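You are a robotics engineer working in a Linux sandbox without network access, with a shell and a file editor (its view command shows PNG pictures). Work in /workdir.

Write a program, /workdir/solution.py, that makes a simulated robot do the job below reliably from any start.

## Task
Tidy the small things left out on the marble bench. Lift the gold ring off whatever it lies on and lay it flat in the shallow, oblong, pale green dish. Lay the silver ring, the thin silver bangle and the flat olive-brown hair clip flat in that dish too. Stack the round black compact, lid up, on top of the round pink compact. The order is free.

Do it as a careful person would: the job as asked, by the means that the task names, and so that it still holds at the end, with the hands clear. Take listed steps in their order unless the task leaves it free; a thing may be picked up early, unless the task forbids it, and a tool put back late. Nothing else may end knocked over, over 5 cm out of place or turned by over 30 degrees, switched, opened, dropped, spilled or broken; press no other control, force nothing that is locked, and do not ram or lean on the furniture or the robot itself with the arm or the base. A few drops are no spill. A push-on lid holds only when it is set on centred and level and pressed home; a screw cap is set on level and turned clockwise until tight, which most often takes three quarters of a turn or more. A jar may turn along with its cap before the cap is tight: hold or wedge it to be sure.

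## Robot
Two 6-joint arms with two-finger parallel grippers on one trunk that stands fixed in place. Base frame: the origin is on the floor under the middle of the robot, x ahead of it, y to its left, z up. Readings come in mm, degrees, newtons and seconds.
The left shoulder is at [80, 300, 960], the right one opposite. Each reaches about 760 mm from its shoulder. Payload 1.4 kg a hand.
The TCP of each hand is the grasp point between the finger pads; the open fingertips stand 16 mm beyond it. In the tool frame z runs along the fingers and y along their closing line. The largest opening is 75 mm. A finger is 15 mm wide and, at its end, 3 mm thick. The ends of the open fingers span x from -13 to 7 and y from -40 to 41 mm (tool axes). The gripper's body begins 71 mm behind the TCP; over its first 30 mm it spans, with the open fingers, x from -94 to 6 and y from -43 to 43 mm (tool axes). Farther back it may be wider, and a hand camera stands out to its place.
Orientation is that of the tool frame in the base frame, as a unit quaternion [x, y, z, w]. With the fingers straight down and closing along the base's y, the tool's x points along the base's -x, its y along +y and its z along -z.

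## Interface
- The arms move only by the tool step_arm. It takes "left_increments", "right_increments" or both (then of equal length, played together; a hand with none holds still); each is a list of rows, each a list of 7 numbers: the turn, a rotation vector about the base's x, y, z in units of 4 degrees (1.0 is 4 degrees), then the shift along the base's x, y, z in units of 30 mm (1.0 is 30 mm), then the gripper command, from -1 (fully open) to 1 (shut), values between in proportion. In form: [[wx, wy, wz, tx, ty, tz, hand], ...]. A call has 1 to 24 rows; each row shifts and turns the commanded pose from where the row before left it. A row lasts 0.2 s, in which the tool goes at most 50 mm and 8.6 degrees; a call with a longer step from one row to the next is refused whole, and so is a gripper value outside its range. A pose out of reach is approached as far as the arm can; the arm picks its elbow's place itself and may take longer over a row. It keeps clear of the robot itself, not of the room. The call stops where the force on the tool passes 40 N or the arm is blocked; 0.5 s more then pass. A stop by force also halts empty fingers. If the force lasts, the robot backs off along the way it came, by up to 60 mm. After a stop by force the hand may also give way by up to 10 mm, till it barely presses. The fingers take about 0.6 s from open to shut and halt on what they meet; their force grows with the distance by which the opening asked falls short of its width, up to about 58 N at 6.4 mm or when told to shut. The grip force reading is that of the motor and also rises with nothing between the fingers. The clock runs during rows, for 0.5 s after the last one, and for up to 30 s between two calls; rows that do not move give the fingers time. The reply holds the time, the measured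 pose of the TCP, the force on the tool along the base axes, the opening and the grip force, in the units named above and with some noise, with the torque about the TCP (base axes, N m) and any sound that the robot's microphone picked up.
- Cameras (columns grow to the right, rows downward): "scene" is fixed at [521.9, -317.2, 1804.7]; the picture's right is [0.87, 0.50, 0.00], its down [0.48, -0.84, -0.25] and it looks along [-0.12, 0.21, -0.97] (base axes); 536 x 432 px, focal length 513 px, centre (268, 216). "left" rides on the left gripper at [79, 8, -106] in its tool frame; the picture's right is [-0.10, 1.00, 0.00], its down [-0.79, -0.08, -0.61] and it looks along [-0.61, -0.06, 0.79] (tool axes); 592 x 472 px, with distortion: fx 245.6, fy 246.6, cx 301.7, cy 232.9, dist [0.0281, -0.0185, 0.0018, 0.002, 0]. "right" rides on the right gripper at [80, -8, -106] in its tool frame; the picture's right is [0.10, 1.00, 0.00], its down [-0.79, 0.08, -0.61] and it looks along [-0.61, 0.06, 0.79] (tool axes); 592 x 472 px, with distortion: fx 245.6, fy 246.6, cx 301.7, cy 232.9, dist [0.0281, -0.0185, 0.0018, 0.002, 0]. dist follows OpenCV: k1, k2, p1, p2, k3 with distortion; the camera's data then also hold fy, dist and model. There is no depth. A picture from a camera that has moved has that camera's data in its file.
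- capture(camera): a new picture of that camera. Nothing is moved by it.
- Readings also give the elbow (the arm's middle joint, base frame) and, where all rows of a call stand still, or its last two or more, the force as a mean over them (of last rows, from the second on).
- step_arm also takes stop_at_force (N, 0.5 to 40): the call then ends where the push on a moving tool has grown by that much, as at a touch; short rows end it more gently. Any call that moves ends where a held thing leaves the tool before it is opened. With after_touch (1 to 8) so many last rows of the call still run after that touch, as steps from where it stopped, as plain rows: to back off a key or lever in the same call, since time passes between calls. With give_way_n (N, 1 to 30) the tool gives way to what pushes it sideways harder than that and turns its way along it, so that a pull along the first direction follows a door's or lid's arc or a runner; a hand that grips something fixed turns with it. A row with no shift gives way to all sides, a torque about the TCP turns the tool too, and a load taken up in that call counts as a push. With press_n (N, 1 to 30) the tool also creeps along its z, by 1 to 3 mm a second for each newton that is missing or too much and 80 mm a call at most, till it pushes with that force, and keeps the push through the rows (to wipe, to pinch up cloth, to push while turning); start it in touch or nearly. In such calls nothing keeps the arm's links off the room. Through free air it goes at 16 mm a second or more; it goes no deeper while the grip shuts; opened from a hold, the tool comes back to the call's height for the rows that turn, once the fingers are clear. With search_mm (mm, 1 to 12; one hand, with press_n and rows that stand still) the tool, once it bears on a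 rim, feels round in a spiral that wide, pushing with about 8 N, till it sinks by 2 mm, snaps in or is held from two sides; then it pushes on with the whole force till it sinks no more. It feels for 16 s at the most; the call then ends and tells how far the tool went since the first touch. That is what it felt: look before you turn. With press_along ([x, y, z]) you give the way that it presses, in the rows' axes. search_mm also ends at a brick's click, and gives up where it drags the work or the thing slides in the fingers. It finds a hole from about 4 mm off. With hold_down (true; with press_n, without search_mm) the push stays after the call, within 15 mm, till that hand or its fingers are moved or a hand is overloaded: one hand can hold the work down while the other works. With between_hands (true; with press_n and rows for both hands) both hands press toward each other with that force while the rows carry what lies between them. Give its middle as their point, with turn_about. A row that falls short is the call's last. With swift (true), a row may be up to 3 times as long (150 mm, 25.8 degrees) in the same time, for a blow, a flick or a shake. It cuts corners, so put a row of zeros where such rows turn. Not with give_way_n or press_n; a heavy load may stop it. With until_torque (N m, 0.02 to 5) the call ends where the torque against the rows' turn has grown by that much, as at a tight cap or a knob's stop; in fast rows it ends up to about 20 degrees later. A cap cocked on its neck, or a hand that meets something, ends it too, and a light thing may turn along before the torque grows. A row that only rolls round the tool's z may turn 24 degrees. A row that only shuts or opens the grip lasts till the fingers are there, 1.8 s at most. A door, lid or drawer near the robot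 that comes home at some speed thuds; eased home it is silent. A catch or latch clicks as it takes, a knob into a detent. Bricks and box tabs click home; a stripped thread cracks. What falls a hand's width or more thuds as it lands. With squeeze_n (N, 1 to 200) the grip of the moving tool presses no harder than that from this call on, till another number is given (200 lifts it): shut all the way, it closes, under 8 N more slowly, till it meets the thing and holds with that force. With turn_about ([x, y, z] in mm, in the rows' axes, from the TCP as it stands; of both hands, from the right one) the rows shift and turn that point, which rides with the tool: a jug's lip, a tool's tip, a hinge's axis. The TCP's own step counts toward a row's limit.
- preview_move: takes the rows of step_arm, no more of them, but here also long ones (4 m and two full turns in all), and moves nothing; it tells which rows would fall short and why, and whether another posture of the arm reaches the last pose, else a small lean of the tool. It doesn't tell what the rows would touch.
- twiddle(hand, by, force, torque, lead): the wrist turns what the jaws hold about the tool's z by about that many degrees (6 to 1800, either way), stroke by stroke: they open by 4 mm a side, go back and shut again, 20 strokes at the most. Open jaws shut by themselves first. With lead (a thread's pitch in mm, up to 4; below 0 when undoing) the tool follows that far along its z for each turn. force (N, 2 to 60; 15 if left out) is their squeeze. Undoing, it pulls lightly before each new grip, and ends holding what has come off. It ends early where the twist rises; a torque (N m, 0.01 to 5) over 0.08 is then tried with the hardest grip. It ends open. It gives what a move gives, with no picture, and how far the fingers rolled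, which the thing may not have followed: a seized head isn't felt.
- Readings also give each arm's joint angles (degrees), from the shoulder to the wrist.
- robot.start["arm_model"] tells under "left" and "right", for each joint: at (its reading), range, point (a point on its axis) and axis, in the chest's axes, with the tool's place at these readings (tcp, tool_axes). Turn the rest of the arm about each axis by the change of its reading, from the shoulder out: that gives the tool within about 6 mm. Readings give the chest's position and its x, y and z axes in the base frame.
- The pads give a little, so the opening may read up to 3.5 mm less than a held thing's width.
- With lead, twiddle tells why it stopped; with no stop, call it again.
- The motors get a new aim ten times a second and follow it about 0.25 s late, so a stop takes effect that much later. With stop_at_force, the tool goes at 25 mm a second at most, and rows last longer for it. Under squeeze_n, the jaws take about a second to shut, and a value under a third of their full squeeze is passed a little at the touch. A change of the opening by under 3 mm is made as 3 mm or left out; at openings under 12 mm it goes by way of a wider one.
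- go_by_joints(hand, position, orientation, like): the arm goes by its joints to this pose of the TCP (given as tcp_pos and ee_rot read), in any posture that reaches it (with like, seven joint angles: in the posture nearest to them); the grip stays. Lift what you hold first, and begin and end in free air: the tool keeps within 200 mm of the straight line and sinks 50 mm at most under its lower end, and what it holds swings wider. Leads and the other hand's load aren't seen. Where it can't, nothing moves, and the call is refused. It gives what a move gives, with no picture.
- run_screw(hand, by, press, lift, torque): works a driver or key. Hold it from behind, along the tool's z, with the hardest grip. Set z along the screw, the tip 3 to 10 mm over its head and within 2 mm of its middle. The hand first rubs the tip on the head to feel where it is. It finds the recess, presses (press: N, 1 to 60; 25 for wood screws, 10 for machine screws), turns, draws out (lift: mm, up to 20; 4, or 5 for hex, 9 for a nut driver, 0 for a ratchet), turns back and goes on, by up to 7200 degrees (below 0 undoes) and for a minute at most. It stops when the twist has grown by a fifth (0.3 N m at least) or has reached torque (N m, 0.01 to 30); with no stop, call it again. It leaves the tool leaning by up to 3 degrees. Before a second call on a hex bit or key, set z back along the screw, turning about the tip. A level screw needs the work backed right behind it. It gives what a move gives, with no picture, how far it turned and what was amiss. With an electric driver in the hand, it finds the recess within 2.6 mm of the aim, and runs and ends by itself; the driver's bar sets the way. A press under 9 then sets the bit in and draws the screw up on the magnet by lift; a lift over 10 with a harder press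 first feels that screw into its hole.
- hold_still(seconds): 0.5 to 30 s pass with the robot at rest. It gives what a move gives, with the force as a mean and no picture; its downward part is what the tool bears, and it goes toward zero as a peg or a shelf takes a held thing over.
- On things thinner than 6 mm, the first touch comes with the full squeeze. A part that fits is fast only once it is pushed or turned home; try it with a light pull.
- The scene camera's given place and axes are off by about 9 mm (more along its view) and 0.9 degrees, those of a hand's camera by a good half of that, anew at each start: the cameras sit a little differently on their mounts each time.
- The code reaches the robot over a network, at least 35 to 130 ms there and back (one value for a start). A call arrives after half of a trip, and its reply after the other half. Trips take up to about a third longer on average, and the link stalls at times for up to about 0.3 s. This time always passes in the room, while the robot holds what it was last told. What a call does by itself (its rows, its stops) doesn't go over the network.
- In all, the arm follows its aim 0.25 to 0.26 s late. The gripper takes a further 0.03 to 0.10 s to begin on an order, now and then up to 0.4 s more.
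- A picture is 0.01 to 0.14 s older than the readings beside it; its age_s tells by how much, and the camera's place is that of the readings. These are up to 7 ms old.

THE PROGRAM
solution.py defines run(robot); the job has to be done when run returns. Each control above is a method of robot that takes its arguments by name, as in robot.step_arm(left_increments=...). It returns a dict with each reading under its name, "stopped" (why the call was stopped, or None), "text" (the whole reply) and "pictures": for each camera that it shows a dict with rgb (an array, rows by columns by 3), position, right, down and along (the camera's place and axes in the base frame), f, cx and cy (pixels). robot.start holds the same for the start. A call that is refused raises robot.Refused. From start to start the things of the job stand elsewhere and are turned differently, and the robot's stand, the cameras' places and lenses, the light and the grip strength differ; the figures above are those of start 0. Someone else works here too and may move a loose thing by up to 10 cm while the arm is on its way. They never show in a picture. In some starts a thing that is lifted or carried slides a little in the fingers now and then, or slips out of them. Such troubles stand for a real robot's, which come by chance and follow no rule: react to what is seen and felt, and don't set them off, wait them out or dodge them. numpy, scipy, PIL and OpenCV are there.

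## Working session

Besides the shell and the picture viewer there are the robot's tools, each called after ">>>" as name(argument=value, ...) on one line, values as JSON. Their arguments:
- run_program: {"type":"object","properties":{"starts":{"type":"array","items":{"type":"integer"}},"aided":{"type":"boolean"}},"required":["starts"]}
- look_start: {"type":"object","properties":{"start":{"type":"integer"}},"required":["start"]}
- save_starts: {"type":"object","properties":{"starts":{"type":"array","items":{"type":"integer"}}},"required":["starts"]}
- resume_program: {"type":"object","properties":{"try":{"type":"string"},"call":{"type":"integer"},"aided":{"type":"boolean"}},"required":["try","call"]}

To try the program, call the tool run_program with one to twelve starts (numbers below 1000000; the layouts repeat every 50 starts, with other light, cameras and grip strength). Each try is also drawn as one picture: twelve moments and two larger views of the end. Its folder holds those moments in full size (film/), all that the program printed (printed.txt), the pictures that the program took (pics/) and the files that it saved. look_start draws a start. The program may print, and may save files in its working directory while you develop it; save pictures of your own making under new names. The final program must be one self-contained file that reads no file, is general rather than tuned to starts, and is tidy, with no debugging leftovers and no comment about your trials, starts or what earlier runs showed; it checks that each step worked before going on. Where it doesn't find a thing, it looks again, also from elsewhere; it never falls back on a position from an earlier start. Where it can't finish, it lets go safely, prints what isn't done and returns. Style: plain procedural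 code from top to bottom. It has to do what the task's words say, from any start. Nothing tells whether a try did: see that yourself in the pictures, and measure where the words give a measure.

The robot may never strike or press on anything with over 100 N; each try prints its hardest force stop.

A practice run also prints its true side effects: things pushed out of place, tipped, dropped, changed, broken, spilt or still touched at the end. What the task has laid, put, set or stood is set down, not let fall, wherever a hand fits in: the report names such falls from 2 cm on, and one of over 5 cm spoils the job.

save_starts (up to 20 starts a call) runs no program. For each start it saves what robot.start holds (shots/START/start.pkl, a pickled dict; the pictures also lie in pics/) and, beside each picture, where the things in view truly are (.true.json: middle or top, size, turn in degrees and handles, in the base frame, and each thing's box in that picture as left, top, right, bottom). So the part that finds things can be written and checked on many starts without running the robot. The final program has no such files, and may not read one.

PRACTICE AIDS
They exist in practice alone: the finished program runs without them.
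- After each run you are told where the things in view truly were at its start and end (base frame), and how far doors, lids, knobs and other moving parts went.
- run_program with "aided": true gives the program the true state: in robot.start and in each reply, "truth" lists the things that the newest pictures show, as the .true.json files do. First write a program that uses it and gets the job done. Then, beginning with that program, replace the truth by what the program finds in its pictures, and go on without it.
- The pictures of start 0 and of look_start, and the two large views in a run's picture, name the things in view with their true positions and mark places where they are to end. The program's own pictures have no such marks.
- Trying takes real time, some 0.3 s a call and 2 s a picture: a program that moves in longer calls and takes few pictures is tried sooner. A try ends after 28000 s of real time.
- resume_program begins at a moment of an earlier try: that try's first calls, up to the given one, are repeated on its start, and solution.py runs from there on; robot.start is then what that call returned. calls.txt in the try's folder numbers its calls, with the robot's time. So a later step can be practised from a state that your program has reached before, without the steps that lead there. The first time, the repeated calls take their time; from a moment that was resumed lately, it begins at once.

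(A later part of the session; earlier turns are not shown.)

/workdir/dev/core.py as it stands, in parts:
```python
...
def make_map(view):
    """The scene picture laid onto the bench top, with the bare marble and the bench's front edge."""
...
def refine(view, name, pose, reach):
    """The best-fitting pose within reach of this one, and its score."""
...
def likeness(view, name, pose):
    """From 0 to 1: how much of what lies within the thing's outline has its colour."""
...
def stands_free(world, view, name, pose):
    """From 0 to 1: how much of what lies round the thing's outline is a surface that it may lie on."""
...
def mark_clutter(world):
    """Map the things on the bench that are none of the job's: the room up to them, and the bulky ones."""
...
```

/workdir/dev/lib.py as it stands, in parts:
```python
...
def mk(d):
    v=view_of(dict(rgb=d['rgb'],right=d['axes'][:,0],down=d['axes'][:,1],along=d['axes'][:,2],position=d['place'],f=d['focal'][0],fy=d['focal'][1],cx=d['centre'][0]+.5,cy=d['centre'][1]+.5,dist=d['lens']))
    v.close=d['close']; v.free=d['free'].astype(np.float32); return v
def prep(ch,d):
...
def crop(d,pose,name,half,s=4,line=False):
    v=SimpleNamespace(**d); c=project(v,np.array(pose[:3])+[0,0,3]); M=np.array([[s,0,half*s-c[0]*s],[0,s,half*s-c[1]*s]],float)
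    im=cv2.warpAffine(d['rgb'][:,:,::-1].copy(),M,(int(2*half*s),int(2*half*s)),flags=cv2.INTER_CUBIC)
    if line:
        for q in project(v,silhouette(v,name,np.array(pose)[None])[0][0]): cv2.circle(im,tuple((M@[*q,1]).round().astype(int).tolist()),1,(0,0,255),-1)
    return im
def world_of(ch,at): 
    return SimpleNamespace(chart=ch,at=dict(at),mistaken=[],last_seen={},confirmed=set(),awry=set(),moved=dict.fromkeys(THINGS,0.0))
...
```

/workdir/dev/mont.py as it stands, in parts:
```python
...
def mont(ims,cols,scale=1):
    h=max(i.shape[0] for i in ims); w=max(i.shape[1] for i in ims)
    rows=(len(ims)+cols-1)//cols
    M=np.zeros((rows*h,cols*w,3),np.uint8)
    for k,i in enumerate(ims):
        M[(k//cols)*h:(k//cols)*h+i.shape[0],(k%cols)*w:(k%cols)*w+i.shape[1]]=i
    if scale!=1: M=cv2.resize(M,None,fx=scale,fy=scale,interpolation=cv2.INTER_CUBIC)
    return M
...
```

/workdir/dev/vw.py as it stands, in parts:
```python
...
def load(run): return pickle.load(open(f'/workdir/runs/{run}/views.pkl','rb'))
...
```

>>> run_program(starts=[117,150,151,152,153,154,155,156,157,158,159,160], aided=true)

```text
start 117: the program ran to its end; ended at 260 s after 164 calls; force stops 0; side effects: none; picture: runs/027_start117/film.png
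truly, at the start (base frame, mm): gold ring middle [450.0, 30.0, 871.0], turned -90.0 degrees; jewellery dish top [565.0, -30.0, 854.0], turned -90.0 degrees; silver ring middle [412.0, -58.0, 853.0], turned -102.0 degrees; bangle middle [544.0, -169.0, 854.0], turned 157.0 degrees; hair clip middle [557.0, 89.0, 854.0], turned 180.0 degrees; powder compact middle [507.0, 243.0, 855.0], turned -123.0 degrees; powder compact middle [450.0, 30.0, 855.0], turned -90.0 degrees; compact lid middle [450.0, 30.0, 865.0], turned to -0.0 degrees (shut 0.0, open 115.0); compact lid middle [507.0, 243.0, 865.0], turned to -0.0 degrees (shut 0.0, open 115.0); hair clip jaw middle [554.0, 89.0, 857.0], turned to -0.0 degrees (shut 0.0, open 28.0); jewellery dish middle [565.0, -30.0, 858.0], turned -90.0 degrees
truly, at the end (base frame, mm): gold ring middle [546.0, -8.0, 857.0], turned -54.0 degrees; jewellery dish top [565.0, -30.0, 854.0], turned -90.0 degrees; silver ring middle [561.0, -57.0, 857.0], turned -117.0 degrees; bangle middle [561.0, -53.0, 858.0], turned 177.0 degrees; hair clip middle [564.0, 13.0, 858.0], turned 169.0 degrees; powder compact middle [450.0, 28.0, 873.0], turned -149.0 degrees; powder compact middle [452.0, 30.0, 855.0], turned -90.0 degrees
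truly, parts that move: compact lid turns from 0 (shut) to 115 (open) degrees: -0 at the start, -0 to -0 on the way, -0 at the end; compact lid turns from 0 (shut) to 115 (open) degrees: -0 at the start, -0 to -0 on the way, -0 at the end; hair clip jaw turns from 0 (shut) to 28 (open) degrees: -0 at the start, -0 to -0 on the way, -0 at the end; Sunday lid turns from 0 (shut) to 120 (open) degrees: -0 at the start, -0 to -0 on the way, -0 at the end; compact lid turns from 0 (shut) to 115 (open) degrees: -0 at the start, -0 to -0 on the way, -0 at the end; hand wash bottle pump slides from 0 (shut) to 12 (open) mm: -0 at the start, -0 to -0 on the way, -0 at the end; electric toothbrush button slides from 0 (shut) to 2 (open) mm: -0 at the start, -0 to -0 on the way, -0 at the end; Saturday lid turns from 0 (shut) to 120 (open) degrees: -0 at the start, -0 to -0 on the way, -0 at the end
All five things are in their places.

start 150: the program ran to its end; ended at 331 s after 208 calls; force stops 0; side effects: none; picture: runs/027_start150/film.png
truly, at the start (base frame, mm): gold ring middle [450.0, -20.0, 871.0], turned -90.0 degrees; jewellery dish top [565.0, -80.0, 854.0], turned -90.0 degrees; silver ring middle [394.0, -155.0, 853.0], turned 171.0 degrees; bangle middle [505.0, -343.0, 854.0], turned -126.0 degrees; hair clip middle [527.0, 191.0, 854.0], turned -160.0 degrees; powder compact middle [567.0, 65.0, 855.0], turned -70.0 degrees; powder compact middle [450.0, -20.0, 855.0], turned -90.0 degrees; compact lid middle [450.0, -20.0, 865.0], turned to -0.0 degrees (shut 0.0, open 115.0); hair clip jaw middle [525.0, 190.0, 857.0], turned to -0.0 degrees (shut 0.0, open 28.0); jewellery dish middle [565.0, -80.0, 858.0], turned -90.0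 degrees; Sunday lid middle [497.0, 546.0, 876.0], turned to -0.0 degrees (shut 0.0, open 120.0); Saturday lid middle [497.0, 581.0, 876.0], turned to -0.0 degrees (shut 0.0, open 120.0); compact lid middle [567.0, 65.0, 865.0], turned to -0.0 degrees (shut 0.0, open 115.0); Friday lid middle [497.0, 615.0, 876.0], turned to -0.0 degrees (shut 0.0, open 120.0); travel bottle cap middle [710.0, 230.0, 968.0], turned -80.0 degrees; Thursday lid middle [497.0, 650.0, 876.0], turned to -0.0 degrees (shut 0.0, open 120.0)
truly, at the end (base frame, mm): gold ring middle [543.0, -61.0, 857.0], turned -99.0 degrees; jewellery dish top [565.0, -80.0, 854.0], turned -90.0 degrees; silver ring middle [567.0, -108.0, 857.0], turned 165.0 degrees; bangle middle [566.0, -112.0, 858.0], turned -55.0 degrees; hair clip middle [560.0, -35.0, 858.0], turned 164.0 degrees; powder compact middle [450.0, -21.0, 873.0], turned -102.0 degrees; powder compact middle [451.0, -20.0, 855.0], turned -90.0 degrees
truly, parts that move: compact lid turns from 0 (shut) to 115 (open) degrees: -0 at the start, -0 to -0 on the way, -0 at the end; hair clip jaw turns from 0 (shut) to 28 (open) degrees: -0 at the start, -0 to -0 on the way, -0 at the end; Sunday lid turns from 0 (shut) to 120 (open) degrees: -0 at the start, -0 to -0 on the way, -0 at the end; Saturday lid turns from 0 (shut) to 120 (open) degrees: -0 at the start, -0 to -0 on the way, -0 at the end; compact lid turns from 0 (shut) to 115 (open) degrees: -0 at the start, -0 to -0 on the way, -0 at the end; Friday lid turns from 0 (shut) to 120 (open) degrees: -0 at the start, -0 to -0 on the way, -0 at the end; Thursday lid turns from 0 (shut) to 120 (open) degrees: -0 at the start, -0 to -0 on the way, -0 at the end; Wednesday lid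 turns from 0 (shut) to 120 (open) degrees: -0 at the start, -0 to -0 on the way, -0 at the end
All five things are in their places.

start 151: the program ran to its end; ended at 281 s after 173 calls; force stops 0; side effects: none; picture: runs/027_start151/film.png
truly, at the start (base frame, mm): gold ring middle [450.0, -20.0, 871.0], turned -90.0 degrees; jewellery dish top [565.0, -80.0, 854.0], turned -90.0 degrees; silver ring middle [497.0, -194.0, 853.0], turned -50.0 degrees; bangle middle [522.0, -302.0, 854.0], turned -133.0 degrees; hair clip middle [561.0, 102.0, 854.0], turned 117.0 degrees; powder compact middle [533.0, 221.0, 855.0], turned -145.0 degrees; powder compact middle [450.0, -20.0, 855.0], turned -90.0 degrees; compact lid middle [450.0, -20.0, 865.0], turned to -0.0 degrees (shut 0.0, open 115.0); compact lid middle [533.0, 221.0, 865.0], turned to -0.0 degrees (shut 0.0, open 115.0); jewellery dish middle [565.0, -80.0, 858.0], turned -90.0 degrees; Sunday lid middle [497.0, 546.0, 876.0], turned to -0.0 degrees (shut 0.0, open 120.0); hair clip jaw middle [560.0, 104.0, 857.0], turned to -0.0 degrees (shut 0.0, open 28.0); Saturday lid middle [497.0, 581.0, 876.0], turned to -0.0 degrees (shut 0.0, open 120.0); Friday lid middle [497.0, 615.0, 876.0], turned to -0.0 degrees (shut 0.0, open 120.0); travel bottle cap middle [710.0, 230.0, 968.0], turned -80.0 degrees; Thursday lid middle [497.0, 650.0, 876.0], turned to -0.0 degrees (shut 0.0, open 120.0)
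truly, at the end (base frame, mm): gold ring middle [542.0, -61.0, 857.0], turned -99.0 degrees; jewellery dish top [565.0, -80.0, 854.0], turned -90.0 degrees; silver ring middle [569.0, -107.0, 857.0], turned -51.0 degrees; bangle middle [567.0, -108.0, 858.0], turned -98.0 degrees; hair clip middle [558.0, -36.0, 858.0], turned 163.0 degrees; powder compact middle [450.0, -17.0, 873.0], turned -171.0 degrees; powder compact middle [451.0, -17.0, 855.0], turned -90.0 degrees
truly, parts that move: compact lid turns from 0 (shut) to 115 (open) degrees: -0 at the start, -0 to -0 on the way, -0 at the end; compact lid turns from 0 (shut) to 115 (open) degrees: -0 at the start, -0 to -0 on the way, -0 at the end; Sunday lid turns from 0 (shut) to 120 (open) degrees: -0 at the start, -0 to -0 on the way, -0 at the end; hair clip jaw turns from 0 (shut) to 28 (open) degrees: -0 at the start, -0 to -0 on the way, -0 at the end; Saturday lid turns from 0 (shut) to 120 (open) degrees: -0 at the start, -0 to -0 on the way, -0 at the end; Friday lid turns from 0 (shut) to 120 (open) degrees: -0 at the start, -0 to -0 on the way, -0 at the end; Thursday lid turns from 0 (shut) to 120 (open) degrees: -0 at the start, -0 to -0 on the way, -0 at the end; compact lid turns from 0 (shut) to 115 (open) degrees: -0 at the start, -0 to -0 on the way, -0 at the end
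All five things are in their places.

start 152: the program ran to its end; ended at 252 s after 166 calls; force stops 0; side effects: none; picture: runs/027_start152/film.png
truly, at the start (base frame, mm): gold ring middle [400.0, 30.0, 871.0], turned -90.0 degrees; jewellery dish top [515.0, -30.0, 854.0], turned -90.0 degrees; silver ring middle [346.0, -151.0, 853.0], turned 40.0 degrees; bangle middle [444.0, -179.0, 854.0], turned 110.0 degrees; hair clip middle [406.0, 177.0, 854.0], turned 55.0 degrees; powder compact middle [504.0, 200.0, 855.0], turned 33.0 degrees; powder compact middle [400.0, 30.0, 855.0], turned -90.0 degrees; compact lid middle [400.0, 30.0, 865.0], turned to -0.0 degrees (shut 0.0, open 115.0); hair clip jaw middle [408.0, 179.0, 857.0], turned to -0.0 degrees (shut 0.0, open 28.0); sponge middle [670.0, -260.0, 866.0]; jewellery dish middle [515.0, -30.0, 858.0], turned -90.0 degrees; compact lid middle [504.0, 200.0, 865.0], turned to -0.0 degrees (shut 0.0, open 115.0); face cloth middle [707.0, -442.0, 853.0], its own corners [[608.0, -338.0, 853.0], [602.0, -536.0, 853.0], [801.0, -542.0, 853.0], [807.0, -345.0, 853.0]], 100% lying open; dental drawer middle [517.0, -615.0, 697.0], slid to 0.0 (shut 0.0, open 336.0); rechargeable battery middle [798.0, -312.0, 875.0], turned 120.0 degrees; mixing cup middle [650.0, 170.0, 885.0], turned -90.0 degrees
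truly, at the end (base frame, mm): gold ring middle [538.0, -9.0, 857.0], turned -85.0 degrees; jewellery dish top [515.0, -30.0, 854.0], turned -90.0 degrees; silver ring middle [520.0, -59.0, 857.0], turned 41.0 degrees; bangle middle [516.0, -57.0, 858.0], turned 139.0 degrees; hair clip middle [519.0, 18.0, 858.0], turned 5.0 degrees; powder compact middle [400.0, 31.0, 873.0], turned 7.0 degrees; powder compact middle [401.0, 32.0, 855.0], turned -90.0 degrees
truly, parts that move: compact lid turns from 0 (shut) to 115 (open) degrees: -0 at the start, -0 to -0 on the way, -0 at the end; hair clip jaw turns from 0 (shut) to 28 (open) degrees: -0 at the start, -0 to -0 on the way, -0 at the end; compact lid turns from 0 (shut) to 115 (open) degrees: -0 at the start, -0 to -0 on the way, -0 at the end; dental drawer slides from 0 (shut) to 336 (open) mm: 0 at the start, 0 to 0 on the way, 0 at the end; Sunday lid turns from 0 (shut) to 120 (open) degrees: -0 at the start, -0 to -0 on the way, -0 at the end; Saturday lid turns from 0 (shut) to 120 (open) degrees: -0 at the start, -0 to -0 on the way, -0 at the end; compact lid turns from 0 (shut) to 115 (open) degrees: -0 at the start, -0 to -0 on the way, -0 at the end; hand wash bottle pump slides from 0 (shut) to 12 (open) mm: -0 at the start, -0 to -0 on the way, -0 at the end
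All five things are in their places.

start 153: the program ran to its end; ended at 292 s after 181 calls; force stops 0; side effects: none; picture: runs/027_start153/film.png
truly, at the start (base frame, mm): gold ring middle [450.0, 30.0, 871.0], turned -90.0 degrees; jewellery dish top [565.0, -30.0, 854.0], turned -90.0 degrees; silver ring middle [465.0, -221.0, 853.0], turned -159.0 degrees; bangle middle [446.0, -138.0, 854.0], turned -149.0 degrees; hair clip middle [466.0, 253.0, 854.0], turned -127.0 degrees; powder compact middle [599.0, 190.0, 855.0], turned -119.0 degrees; powder compact middle [450.0, 30.0, 855.0], turned -90.0 degrees; compact lid middle [450.0, 30.0, 865.0], turned to -0.0 degrees (shut 0.0, open 115.0); hair clip jaw middle [464.0, 251.0, 857.0], turned to -0.0 degrees (shut 0.0, open 28.0); compact lid middle [599.0, 190.0, 865.0], turned to -0.0 degrees (shut 0.0, open 115.0); jewellery dish middle [565.0, -30.0, 858.0], turned -90.0 degrees; mixing cup middle [700.0, 170.0, 885.0], turned -90.0 degrees; travel bottle cap middle [710.0, 280.0, 968.0], turned -80.0 degrees
truly, at the end (base frame, mm): gold ring middle [594.0, -14.0, 857.0], turned -85.0 degrees; jewellery dish top [567.0, -31.0, 854.0], turned -91.0 degrees; silver ring middle [565.0, -54.0, 857.0], turned -147.0 degrees; bangle middle [563.0, -54.0, 858.0], turned -129.0 degrees; hair clip middle [560.0, 13.0, 858.0], turned 170.0 degrees; powder compact middle [452.0, 28.0, 873.0], turned -148.0 degrees; powder compact middle [452.0, 29.0, 855.0], turned -90.0 degrees; weekly pill organiser middle [500.0, 700.0, 862.0], turned -90.0 degrees
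truly, parts that move: compact lid turns from 0 (shut) to 115 (open) degrees: -0 at the start, -0 to -0 on the way, -0 at the end; hair clip jaw turns from 0 (shut) to 28 (open) degrees: -0 at the start, -0 to -0 on the way, -0 at the end; compact lid turns from 0 (shut) to 115 (open) degrees: -0 at the start, -0 to -0 on the way, -0 at the end; compact lid turns from 0 (shut) to 115 (open) degrees: -0 at the start, -0 to -0 on the way, -0 at the end; Sunday lid turns from 0 (shut) to 120 (open) degrees: -0 at the start, -0 to -0 on the way, -0 at the end; Saturday lid turns from 0 (shut) to 120 (open) degrees: -0 at the start, -0 to -0 on the way, -0 at the end; hand wash bottle pump slides from 0 (shut) to 12 (open) mm: -0 at the start, -0 to -0 on the way, -0 at the end; Friday lid turns from 0 (shut) to 120 (open) degrees: -0 at the start, -0 to -0 on the way, -0 at the end
All five things are in their places.

start 154: the program ran to its end; ended at 306 s after 194 calls; force stops 0; side effects: none; picture: runs/027_start154/film.png
truly, at the start (base frame, mm): gold ring middle [550.0, 30.0, 871.0], turned -90.0 degrees; jewellery dish top [665.0, -30.0, 854.0], turned -90.0 degrees; silver ring middle [581.0, -123.0, 853.0], turned 44.0 degrees; bangle middle [531.0, -220.0, 854.0], turned 86.0 degrees; hair clip middle [519.0, 107.0, 854.0], turned 151.0 degrees; powder compact middle [657.0, 204.0, 855.0], turned 128.0 degrees; powder compact middle [550.0, 30.0, 855.0], turned -90.0 degrees; hair clip jaw middle [517.0, 108.0, 857.0], turned to -0.0 degrees (shut 0.0, open 28.0); compact lid middle [550.0, 30.0, 865.0], turned to -0.0 degrees (shut 0.0, open 115.0); compact lid middle [657.0, 204.0, 865.0], turned to -0.0 degrees (shut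 0.0, open 115.0)
truly, at the end (base frame, mm): gold ring middle [639.0, 1.0, 857.0], turned -116.0 degrees; jewellery dish top [665.0, -30.0, 854.0], turned -90.0 degrees; silver ring middle [669.0, -45.0, 857.0], turned 54.0 degrees; bangle middle [668.0, -48.0, 858.0], turned 94.0 degrees; hair clip middle [661.0, 20.0, 858.0], turned 155.0 degrees; powder compact middle [550.0, 29.0, 873.0], turned 112.0 degrees; powder compact middle [550.0, 30.0, 855.0], turned -90.0 degrees
truly, parts that move: hair clip jaw turns from 0 (shut) to 28 (open) degrees: -0 at the start, -0 to -0 on the way, -0 at the end; compact lid turns from 0 (shut) to 115 (open) degrees: -0 at the start, -0 to -0 on the way, -0 at the end; compact lid turns from 0 (shut) to 115 (open) degrees: -0 at the start, -0 to -0 on the way, -0 at the end; compact lid turns from 0 (shut) to 115 (open) degrees: -0 at the start, -0 to -0 on the way, -0 at the end; Sunday lid turns from 0 (shut) to 120 (open) degrees: -0 at the start, -0 to -0 on the way, -0 at the end; Saturday lid turns from 0 (shut) to 120 (open) degrees: -0 at the start, -0 to -0 on the way, -0 at the end; hand wash bottle pump slides from 0 (shut) to 12 (open) mm: -0 at the start, -0 to -0 on the way, -0 at the end; body care cupboard door turns from 0 (shut) to 95 (open) degrees: 0 at the start, 0 to 0 on the way, 0 at the end
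All five things are in their places.

start 155: the program ran to its end; ended at 277 s after 174 calls; force stops 0; side effects: none; picture: runs/027_start155/film.png
truly, at the start (base frame, mm): gold ring middle [450.0, 30.0, 871.0], turned -90.0 degrees; jewellery dish top [565.0, -30.0, 854.0], turned -90.0 degrees; silver ring middle [451.0, -58.0, 853.0], turned -93.0 degrees; bangle middle [523.0, -317.0, 854.0], turned -127.0 degrees; hair clip middle [553.0, 135.0, 854.0], turned 85.0 degrees; powder compact middle [441.0, 248.0, 855.0], turned -67.0 degrees; powder compact middle [450.0, 30.0, 855.0], turned -90.0 degrees; compact lid middle [450.0, 30.0, 865.0], turned to -0.0 degrees (shut 0.0, open 115.0); compact lid middle [441.0, 248.0, 865.0], turned to -0.0 degrees (shut 0.0, open 115.0); hair clip jaw middle [553.0, 138.0, 857.0], turned to -0.0 degrees (shut 0.0, open 28.0); jewellery dish middle [565.0, -30.0, 858.0], turned -90.0 degrees
truly, at the end (base frame, mm): gold ring middle [589.0, -19.0, 857.0], turned -123.0 degrees; jewellery dish top [565.0, -30.0, 854.0], turned -90.0 degrees; silver ring middle [561.0, -60.0, 857.0], turned -145.0 degrees; bangle middle [559.0, -58.0, 858.0], turned -101.0 degrees; hair clip middle [567.0, 4.0, 858.0], turned 29.0 degrees; powder compact middle [451.0, 29.0, 873.0], turned -81.0 degrees; powder compact middle [451.0, 30.0, 855.0], turned -90.0 degrees
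truly, parts that move: compact lid turns from 0 (shut) to 115 (open) degrees: -0 at the start, -0 to -0 on the way, -0 at the end; compact lid turns from 0 (shut) to 115 (open) degrees: -0 at the start, -0 to -0 on the way, -0 at the end; hair clip jaw turns from 0 (shut) to 28 (open) degrees: -0 at the start, -0 to -0 on the way, -0 at the end; compact lid turns from 0 (shut) to 115 (open) degrees: -0 at the start, -0 to -0 on the way, -0 at the end; hand wash bottle pump slides from 0 (shut) to 12 (open) mm: -0 at the start, -0 to -0 on the way, -0 at the end; Sunday lid turns from 0 (shut) to 120 (open) degrees: -0 at the start, -0 to -0 on the way, -0 at the end; Saturday lid turns from 0 (shut) to 120 (open) degrees: -0 at the start, -0 to -0 on the way, -0 at the end; Friday lid turns from 0 (shut) to 120 (open) degrees: -0 at the start, -0 to -0 on the way, -0 at the end
All five things are in their places.

start 156: the program ran to its end; ended at 296 s after 185 calls; force stops 0; side effects: none; picture: runs/027_start156/film.png
truly, at the start (base frame, mm): gold ring middle [450.0, 80.0, 871.0], turned -90.0 degrees; jewellery dish top [565.0, 20.0, 854.0], turned -90.0 degrees; silver ring middle [564.0, -95.0, 853.0], turned -172.0 degrees; bangle middle [504.0, -235.0, 854.0], turned -39.0 degrees; hair clip middle [502.0, 300.0, 854.0], turned 2.0 degrees; powder compact middle [571.0, 227.0, 855.0], turned -100.0 degrees; powder compact middle [450.0, 80.0, 855.0], turned -90.0 degrees; compact lid middle [450.0, 80.0, 865.0], turned to -0.0 degrees (shut 0.0, open 115.0); sponge middle [720.0, -210.0, 866.0]; hair clip jaw middle [505.0, 300.0, 857.0], turned to -0.0 degrees (shut 0.0, open 28.0); jewellery dish middle [565.0, 20.0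, 858.0], turned -90.0 degrees; dental drawer middle [567.0, -565.0, 697.0], slid to 0.0 (shut 0.0, open 336.0); face cloth middle [757.0, -392.0, 853.0], its own corners [[658.0, -288.0, 853.0], [652.0, -486.0, 853.0], [851.0, -492.0, 853.0], [857.0, -295.0, 853.0]], 100% lying open; compact lid middle [571.0, 227.0, 865.0], turned to -0.0 degrees (shut 0.0, open 115.0); rechargeable battery middle [822.0, -162.0, 875.0], turned 50.0 degrees
truly, at the end (base frame, mm): gold ring middle [542.0, 34.0, 857.0], turned -148.0 degrees; jewellery dish top [565.0, 20.0, 854.0], turned -90.0 degrees; silver ring middle [560.0, -12.0, 857.0], turned -162.0 degrees; bangle middle [565.0, -10.0, 858.0], turned 2.0 degrees; hair clip middle [560.0, 63.0, 858.0], turned -7.0 degrees; powder compact middle [450.0, 77.0, 873.0], turned -122.0 degrees; powder compact middle [450.0, 78.0, 855.0], turned -90.0 degrees
truly, parts that move: compact lid turns from 0 (shut) to 115 (open) degrees: -0 at the start, -0 to -0 on the way, -0 at the end; hair clip jaw turns from 0 (shut) to 28 (open) degrees: -0 at the start, -0 to -0 on the way, -0 at the end; dental drawer slides from 0 (shut) to 336 (open) mm: 0 at the start, 0 to 0 on the way, 0 at the end; compact lid turns from 0 (shut) to 115 (open) degrees: -0 at the start, -0 to -0 on the way, -0 at the end; Sunday lid turns from 0 (shut) to 120 (open) degrees: -0 at the start, -0 to -0 on the way, -0 at the end; compact lid turns from 0 (shut) to 115 (open) degrees: -0 at the start, -0 to -0 on the way, -0 at the end; Saturday lid turns from 0 (shut) to 120 (open) degrees: -0 at the start, -0 to -0 on the way, -0 at the end; electric toothbrush button slides from 0 (shut) to 2 (open) mm: -0 at the start, -0 to -0 on the way, -0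 at the end
All five things are in their places.

start 157: the program ran to its end; ended at 255 s after 161 calls; force stops 0; side effects: none; picture: runs/027_start157/film.png
truly, at the start (base frame, mm): gold ring middle [400.0, 30.0, 871.0], turned -90.0 degrees; jewellery dish top [515.0, -30.0, 854.0], turned -90.0 degrees; silver ring middle [422.0, -155.0, 853.0], turned 79.0 degrees; bangle middle [429.0, -344.0, 854.0], turned 146.0 degrees; hair clip middle [374.0, 179.0, 854.0], turned -107.0 degrees; powder compact middle [516.0, 266.0, 855.0], turned -88.0 degrees; powder compact middle [400.0, 30.0, 855.0], turned -90.0 degrees; hair clip jaw middle [373.0, 176.0, 857.0], turned to -0.0 degrees (shut 0.0, open 28.0); compact lid middle [400.0, 30.0, 865.0], turned to -0.0 degrees (shut 0.0, open 115.0); compact lid middle [516.0, 266.0, 865.0], turned to -0.0 degrees (shut 0.0, open 115.0); jewellery dish middle [515.0, -30.0, 858.0], turned -90.0 degrees; travel bottle cap middle [660.0, 280.0, 968.0], turned -80.0 degrees; Sunday lid middle [447.0, 596.0, 876.0], turned to -0.0 degrees (shut 0.0, open 120.0); travel bottle middle [660.0, 280.0, 911.0], turned -80.0 degrees; Saturday lid middle [447.0, 631.0, 876.0], turned to -0.0 degrees (shut 0.0, open 120.0); mixing cup middle [650.0, 170.0, 885.0], turned -90.0 degrees
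truly, at the end (base frame, mm): gold ring middle [537.0, -10.0, 857.0], turned -94.0 degrees; jewellery dish top [515.0, -30.0, 854.0], turned -90.0 degrees; silver ring middle [520.0, -63.0, 857.0], turned 85.0 degrees; bangle middle [516.0, -59.0, 858.0], turned -167.0 degrees; hair clip middle [518.0, 18.0, 858.0], turned -175.0 degrees; powder compact middle [399.0, 30.0, 873.0], turned -121.0 degrees; powder compact middle [400.0, 30.0, 855.0], turned -90.0 degrees; Sunday lid middle [447.0, 596.0, 876.0], turned to -0.0 degrees (shut 0.0, open 120.0); Saturday lid middle [447.0, 631.0, 876.0], turned to -0.0 degrees (shut 0.0, open 120.0); Friday lid middle [447.0, 665.0, 876.0], turned to -0.0 degrees (shut 0.0, open 120.0); Thursday lid middle [447.0, 700.0, 876.0], turned to -0.0 degrees (shut 0.0, open 120.0); weekly pill organiser middle [450.0, 700.0, 862.0], turned -90.0 degrees; Wednesday lid middle [447.0, 734.0, 876.0], turned to -0.0 degrees (shut 0.0, open 120.0)
truly, parts that move: hair clip jaw turns from 0 (shut) to 28 (open) degrees: -0 at the start, -0 to -0 on the way, -0 at the end; compact lid turns from 0 (shut) to 115 (open) degrees: -0 at the start, -0 to -0 on the way, -0 at the end; compact lid turns from 0 (shut) to 115 (open) degrees: -0 at the start, -0 to -0 on the way, -0 at the end; Sunday lid turns from 0 (shut) to 120 (open) degrees: -0 at the start, -0 to -0 on the way, -0 at the end; Saturday lid turns from 0 (shut) to 120 (open) degrees: -0 at the start, -0 to -0 on the way, -0 at the end; compact lid turns from 0 (shut) to 115 (open) degrees: -0 at the start, -0 to -0 on the way, -0 at the end; Friday lid turns from 0 (shut) to 120 (open) degrees: -0 at the start, -0 to -0 on the way, -0 at the end; Thursday lid turns from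 0 (shut) to 120 (open) degrees: -0 at the start, -0 to -0 on the way, -0 at the end
All five things are in their places.

start 158: the program ran to its end; ended at 275 s after 170 calls; force stops 0; side effects: none; picture: runs/027_start158/film.png
truly, at the start (base frame, mm): gold ring middle [450.0, 30.0, 871.0], turned -90.0 degrees; jewellery dish top [565.0, -30.0, 854.0], turned -90.0 degrees; silver ring middle [458.0, -182.0, 853.0], turned 64.0 degrees; bangle middle [601.0, -273.0, 854.0], turned 93.0 degrees; hair clip middle [449.0, 235.0, 854.0], turned -42.0 degrees; powder compact middle [561.0, 236.0, 855.0], turned 19.0 degrees; powder compact middle [450.0, 30.0, 855.0], turned -90.0 degrees; compact lid middle [450.0, 30.0, 865.0], turned to -0.0 degrees (shut 0.0, open 115.0); hair clip jaw middle [451.0, 233.0, 857.0], turned to -0.0 degrees (shut 0.0, open 28.0); jewellery dish middle [565.0, -30.0, 858.0], turned -90.0 degrees; compact lid middle [561.0, 236.0, 865.0], turned to -0.0 degrees (shut 0.0, open 115.0)
truly, at the end (base frame, mm): gold ring middle [539.0, -12.0, 857.0], turned -58.0 degrees; jewellery dish top [565.0, -30.0, 854.0], turned -90.0 degrees; silver ring middle [562.0, -56.0, 857.0], turned 60.0 degrees; bangle middle [563.0, -61.0, 858.0], turned 134.0 degrees; hair clip middle [561.0, 11.0, 858.0], turned -13.0 degrees; powder compact middle [448.0, 30.0, 873.0], turned -8.0 degrees; powder compact middle [450.0, 29.0, 855.0], turned -90.0 degrees
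truly, parts that move: compact lid turns from 0 (shut) to 115 (open) degrees: -0 at the start, -0 to -0 on the way, -0 at the end; hair clip jaw turns from 0 (shut) to 28 (open) degrees: -0 at the start, -0 to -0 on the way, -0 at the end; compact lid turns from 0 (shut) to 115 (open) degrees: -0 at the start, -0 to -0 on the way, -0 at the end; compact lid turns from 0 (shut) to 115 (open) degrees: -0 at the start, -0 to -0 on the way, -0 at the end; Sunday lid turns from 0 (shut) to 120 (open) degrees: -0 at the start, -0 to -0 on the way, -0 at the end; hand wash bottle pump slides from 0 (shut) to 12 (open) mm: -0 at the start, -0 to -0 on the way, -0 at the end; Saturday lid turns from 0 (shut) to 120 (open) degrees: -0 at the start, -0 to -0 on the way, -0 at the end; Friday lid turns from 0 (shut) to 120 (open) degrees: -0 at the start, -0 to -0 on the way, -0 at the end
All five things are in their places.

start 159: the program ran to its end; ended at 260 s after 164 calls; force stops 0; side effects: none; picture: runs/027_start159/film.png
truly, at the start (base frame, mm): gold ring middle [400.0, -20.0, 871.0], turned -90.0 degrees; jewellery dish top [515.0, -80.0, 854.0], turned -90.0 degrees; silver ring middle [398.0, -280.0, 853.0], turned 124.0 degrees; bangle middle [410.0, -136.0, 854.0], turned 95.0 degrees; hair clip middle [389.0, 145.0, 854.0], turned -164.0 degrees; powder compact middle [400.0, -20.0, 855.0], turned -90.0 degrees; compact lid middle [400.0, -20.0, 865.0], turned to -0.0 degrees (shut 0.0, open 115.0); hair clip jaw middle [386.0, 144.0, 857.0], turned to -0.0 degrees (shut 0.0, open 28.0); jewellery dish middle [515.0, -80.0, 858.0], turned -90.0 degrees; Sunday lid middle [447.0, 546.0, 876.0], turned to -0.0 degrees (shut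 0.0, open 120.0); compact lid middle [537.0, 127.0, 865.0], turned to -0.0 degrees (shut 0.0, open 115.0); Saturday lid middle [447.0, 581.0, 876.0], turned to -0.0 degrees (shut 0.0, open 120.0); travel bottle cap middle [660.0, 230.0, 968.0], turned -80.0 degrees; Friday lid middle [447.0, 615.0, 876.0], turned to -0.0 degrees (shut 0.0, open 120.0); travel bottle middle [660.0, 230.0, 911.0], turned -80.0 degrees; measuring jug middle [680.0, 380.0, 922.0], turned 110.0 degrees
truly, at the end (base frame, mm): gold ring middle [537.0, -64.0, 857.0], turned -85.0 degrees; jewellery dish top [515.0, -80.0, 854.0], turned -90.0 degrees; silver ring middle [514.0, -113.0, 857.0], turned 143.0 degrees; bangle middle [512.0, -110.0, 858.0], turned 112.0 degrees; hair clip middle [518.0, -33.0, 858.0], turned 179.0 degrees; powder compact middle [398.0, -22.0, 873.0], turned -25.0 degrees; powder compact middle [400.0, -19.0, 855.0], turned -90.0 degrees
truly, parts that move: compact lid turns from 0 (shut) to 115 (open) degrees: -0 at the start, -0 to -0 on the way, -0 at the end; hair clip jaw turns from 0 (shut) to 28 (open) degrees: -0 at the start, -0 to -0 on the way, -0 at the end; Sunday lid turns from 0 (shut) to 120 (open) degrees: -0 at the start, -0 to -0 on the way, -0 at the end; compact lid turns from 0 (shut) to 115 (open) degrees: -0 at the start, -0 to -0 on the way, -0 at the end; Saturday lid turns from 0 (shut) to 120 (open) degrees: -0 at the start, -0 to -0 on the way, -0 at the end; Friday lid turns from 0 (shut) to 120 (open) degrees: -0 at the start, -0 to -0 on the way, -0 at the end; compact lid turns from 0 (shut) to 115 (open) degrees: -0 at the start, -0 to -0 on the way, -0 at the end; Thursday lid turns from 0 (shut) to 120 (open) degrees: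 -0 at the start, -0 to -0 on the way, -0 at the end
All five things are in their places.

start 160: the program ran to its end; ended at 526 s after 343 calls; force stops 0; side effects: none; picture: runs/027_start160/film.png
truly, at the start (base frame, mm): gold ring middle [400.0, -20.0, 871.0], turned -90.0 degrees; jewellery dish top [515.0, -80.0, 854.0], turned -90.0 degrees; silver ring middle [366.0, -184.0, 853.0], turned 174.0 degrees; bangle middle [617.0, -220.0, 854.0], turned 92.0 degrees; hair clip middle [451.0, 198.0, 854.0], turned 25.0 degrees; powder compact middle [435.0, 110.0, 855.0], turned -81.0 degrees; powder compact middle [400.0, -20.0, 855.0], turned -90.0 degrees; compact lid middle [400.0, -20.0, 865.0], turned to -0.0 degrees (shut 0.0, open 115.0); compact lid middle [435.0, 110.0, 865.0], turned to -0.0 degrees (shut 0.0, open 115.0); hair clip jaw middle [453.0, 199.0, 857.0], turned to -0.0 degrees (shut 0.0, open 28.0); jewellery dish middle [515.0, -80.0, 858.0], turned -90.0 degrees; mixing cup middle [650.0, 120.0, 885.0], turned -90.0 degrees; travel bottle cap middle [660.0, 230.0, 968.0], turned -80.0 degrees; sponge middle [670.0, -310.0, 866.0]; travel bottle middle [660.0, 230.0, 911.0], turned -80.0 degrees
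truly, at the end (base frame, mm): jewellery dish top [515.0, -80.0, 854.0], turned -90.0 degrees; silver ring middle [517.0, -112.0, 857.0], turned 169.0 degrees; bangle middle [517.0, -108.0, 858.0], turned 152.0 degrees; hair clip middle [510.0, -33.0, 858.0], turned -7.0 degrees; powder compact middle [396.0, -19.0, 879.0], turned -50.0 degrees; powder compact middle [400.0, -20.0, 855.0], turned -90.0 degrees; Sunday lid middle [447.0, 546.0, 876.0], turned to -0.0 degrees (shut 0.0, open 120.0); Saturday lid middle [447.0, 581.0, 876.0], turned to -0.0 degrees (shut 0.0, open 120.0); weekly pill organiser middle [450.0, 650.0, 862.0], turned -90.0 degrees
truly, parts that move: compact lid turns from 0 (shut) to 115 (open) degrees: -0 at the start, -0 to -0 on the way, -0 at the end; compact lid turns from 0 (shut) to 115 (open) degrees: -0 at the start, -0 to -0 on the way, -0 at the end; hair clip jaw turns from 0 (shut) to 28 (open) degrees: -0 at the start, -0 to -0 on the way, -0 at the end; Sunday lid turns from 0 (shut) to 120 (open) degrees: -0 at the start, -0 to -0 on the way, -0 at the end; Saturday lid turns from 0 (shut) to 120 (open) degrees: -0 at the start, -0 to -0 on the way, -0 at the end; hand wash bottle pump slides from 0 (shut) to 12 (open) mm: -0 at the start, -0 to -0 on the way, -0 at the end; compact lid turns from 0 (shut) to 115 (open) degrees: -0 at the start, -0 to -0 on the way, -0 at the end; Friday lid turns from 0 (shut) to 120 (open) degrees: -0 at the start, -0 to -0 on the way, -0 at the end
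Not done: gold ring
```

```bash
cd /workdir; python3 dev/chk.py 027 | cut -c1-170; grep -E "find gold|PLAN|SEEK|APPROACH|PICK|INSPECT" runs/027_start160/trace.txt | cut -c1-130 | sed -n 1,60p
```

```text
start117 b 3/3 c 9/7 s 25/15 g 10/3 stack 2.8 dz 18 | fit 0.69 F 13
start150 b 0/11 c 6/13 s 26/15 g 7/12 stack 1.4 dz 18 | fit 0.69 F 12 ; c29 !! stop 7 (right han ; c29 PUT bangle False ; c170 !! stop 8 (left han ; c170 PUT black False
start151 b 4/9 c 4/11 s 25/17 g 6/9 stack 1.0 dz 18 | fit 0.65 F 14
start152 b 5/8 c 6/11 s 24/15 g 6/9 stack 1.4 dz 18 | fit 0.62 F 11
start153 b 3/6 c 2/7 s 27/17 g 2/7 stack 1.0 dz 18 | fit 0.70 F 12 ; c142 APPROACH failed black
start154 b 4/12 c -2/9 s 24/16 g 3/9 stack 1.0 dz 18 | fit 0.70 F 16 ; c152 APPROACH failed black
start155 b 1/5 c 10/13 s 24/16 g 5/5 stack 1.0 dz 18 | fit 0.76 F 14
start156 b 2/5 c 5/14 s 22/14 g 6/6 stack 1.0 dz 18 | fit 0.50 F 11
start157 b 3/9 c 7/12 s 21/14 g 7/9 stack 1.0 dz 18 | fit 0.77 F 13
start158 b 1/10 c 6/10 s 26/14 g 3/10 stack 2.2 dz 18 | fit 0.54 F 11
start159 b 2/8 c 7/13 s 21/16 g 7/8 stack 3.6 dz 18 | fit 0.61 F 11
start160 b 4/16 c 5/34 s 22/15 g -85/69 TILT0 z871 stack 4.1 dz 24 | fit 0.45 F 11 ; c105 PLAN gold NONE ; c119 PLAN gold NONE ; c147 PLAN gold NONE ; c177 PLAN gold NONE
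  7.4 c3   find gold v0 [767.7 -265.6 850.0 0d] (0.58,1.00,1.00) ALL
 36.5 c16 PLAN bangle right cost 3.43 lean 37 w 66 in 0.00 pick -7 place [511.1 -105.8 854.0 53d] h 53   cpu 0.20
 56.8 c31 PICK bangle True 64.40 z 34.45
 77.1 c46 PLAN clip left cost 6.01 lean 40 w 12.40 in 0.00 pick 385 place [507.1 -31.7 854.0 -7d] h -7   cpu 0.41
102.4 c61 PICK clip True 12.20 z 35.20
123.0 c75 PLAN silver right cost 0.54 lean 22 w 23.00 in 0.00 pick 37 place [514.7 -109.0 854.0 23d] h 23   cpu 0.21
151.6 c91 PICK silver True 21.20 z 35.60
171.4 c105 PLAN gold NONE
199.0 c119   find gold v20 [768.6 -261.8 850.0 0d] (0.71,1.00,0.86) d [0.9 3.8]
199.0 c119 INSPECT done: ['bangle', 'clip', 'silver'] missing []
199.0 c119 PLAN gold NONE
199.0 c119 PLAN black right cost 3.12 lean 43 w 70 in 0.00 pick 18 place [394.3 -18.6 868.0 58d] h 58   cpu 0.07
219.0 c132 PICK black True 68.30 z 37.30
238.6 c147 PLAN gold NONE
238.6 c147 PLAN black right cost 4.13 lean 28 w 70 in 0.00 pick 86 place [394.7 -18.6 868.0 70d] h 70   cpu 0.07
258.1 c162 PICK black True 67.60 z 34.51
276.1 c177 SEEK black [379.8 -68.8 861.5 0d RISE 0.09,0.34 ROLL 0]
276.1 c177 PLAN gold NONE
276.1 c177 PLAN black right cost 1.27 lean 22 w 70 in 0.00 pick 76 place [402.0 -148.0 850.0 24d] h 24 RELAY  cpu 0.32
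293.8 c189 PICK black True 67.90 z 48.83
319.5 c206 PLAN gold NONE
319.5 c206 PLAN black right cost 1.00 lean 22 w 70 in 0.00 pick 24 place [395.2 -19.9 868.0 85d] h 85   cpu 0.06
337.9 c219 PICK black True 67.90 z 36.38
357.4 c234 PLAN gold NONE
357.4 c234 PLAN black left cost 0.00 lean 22 w 70 in 0.00 pick -43 place [394.7 -19.1 868.0 -44d] h -44   cpu 0.06
370.4 c239 APPROACH failed black
370.4 c239 PLAN gold NONE
370.4 c239 PLAN black left cost 0.00 lean 22 w 70 in 0.00 pick -44 place [394.7 -19.1 868.0 -44d] h -44   cpu 0.06
386.8 c252 PICK black True 67.60 z 37.08
409.1 c269 SEEK black [352.2 14.7 861.5 0d RISE 0.25,-0.25 ROLL 0]
409.1 c269 PLAN gold NONE
409.1 c269 PLAN black left cost 1.57 lean 12 w 70 in 0.00 pick -44 place [390.0 212.0 850.0 -15d] h -15 RELAY  cpu 0.29
430.9 c282 PICK black True 68.80 z 42.47
458.5 c301 PLAN gold NONE
458.5 c301 PLAN black left cost 0.00 lean 22 w 70 in 0.00 pick -15 place [394.9 -19.4 868.0 -44d] h -44   cpu 0.05
477.3 c316 PICK black True 68.80 z 36.60
500.5 c332 PLAN gold NONE
520.8 c342   find gold v55 [774.8 -261.4 850.0 0d] (0.76,1.00,0.64) d [6.2 0.3]
520.8 c342 INSPECT done: ['bangle', 'clip', 'silver', 'black'] missing []
520.8 c342 PLAN gold NONE
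```

```bash
cd /workdir; cat > /tmp/q.py <<'E'
import sys; sys.path.insert(0,'/workdir/dev')
from lib import *
D=load('027_start160'); V=D['views']
ims=[]
pk=V[0]['at'].get('pink',None); pk=V[3]['at']['pink']; g=V[3]['at']['gold']
ims.append(cv2.resize(crop(V[0],pk+[0,0,18,0,0,0,0],'pink',30,5),(300,300)))
ims.append(cv2.resize(crop(V[0],g,'gold',30,5,True),(300,300)))
ims.append(cv2.resize(crop(V[20],g,'gold',40,4,True),(300,300)))
ims.append(cv2.resize(crop(V[2],pk+[0,0,18,0,0,0,0],'pink',60,3),(300,300)))
cv2.imwrite('/workdir/v/a.png',mont(ims,4))
ch=make_map(mk({**V[0],'free':np.ones_like(V[0]['free'])})); at={k:v for k,v in V[3]['at'].items() if k not in('gold','silver')}
w=world_of(ch,at); mark_clutter(w); v=prep(ch,V[0]); p=pk+[0,0,18,0,0,0,0]
r,s=refine(v,'gold',p,4); print(r,s,likeness(v,'gold',r),stands_free(w,v,'gold',r))
E
python3 /tmp/q.py; grep -E "find (pink|gold)" runs/027_start160/trace.txt | head -8 | cut -c1-120
```

```text
[394.77777778 -18.88888889 868.           0.           0.
   0.           0.        ] 0.553542947769165 1.0 0.35714285714285715
  7.4 c3   find pink v0 None  ALL
  7.4 c3   find gold v0 [767.7 -265.6 850.0 0d] (0.58,1.00,1.00) ALL
 21.2 c9   find pink v2 [394.0 -19.1 850.0 0d] (0.95,1.00,1.00) ALL
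 36.5 c16   find pink v4 [394.3 -18.2 850.0 0d] (0.96,1.00,1.00) d [0.3 0.9]
178.3 c111   find pink v18 [394.3 -18.6 850.0 0d] (0.96,1.00,1.00) d [0.0 -0.3]
199.0 c119   find gold v20 [768.6 -261.8 850.0 0d] (0.71,1.00,0.86) d [0.9 3.8]
224.3 c136   find pink v23 [394.8 -18.0 850.0 0d] (0.90,1.00,1.00) d [0.4 0.6]
238.6 c147   find pink v24 [394.7 -18.6 850.0 0d] (0.66,1.00,1.00) d [-0.1 -0.6]
```

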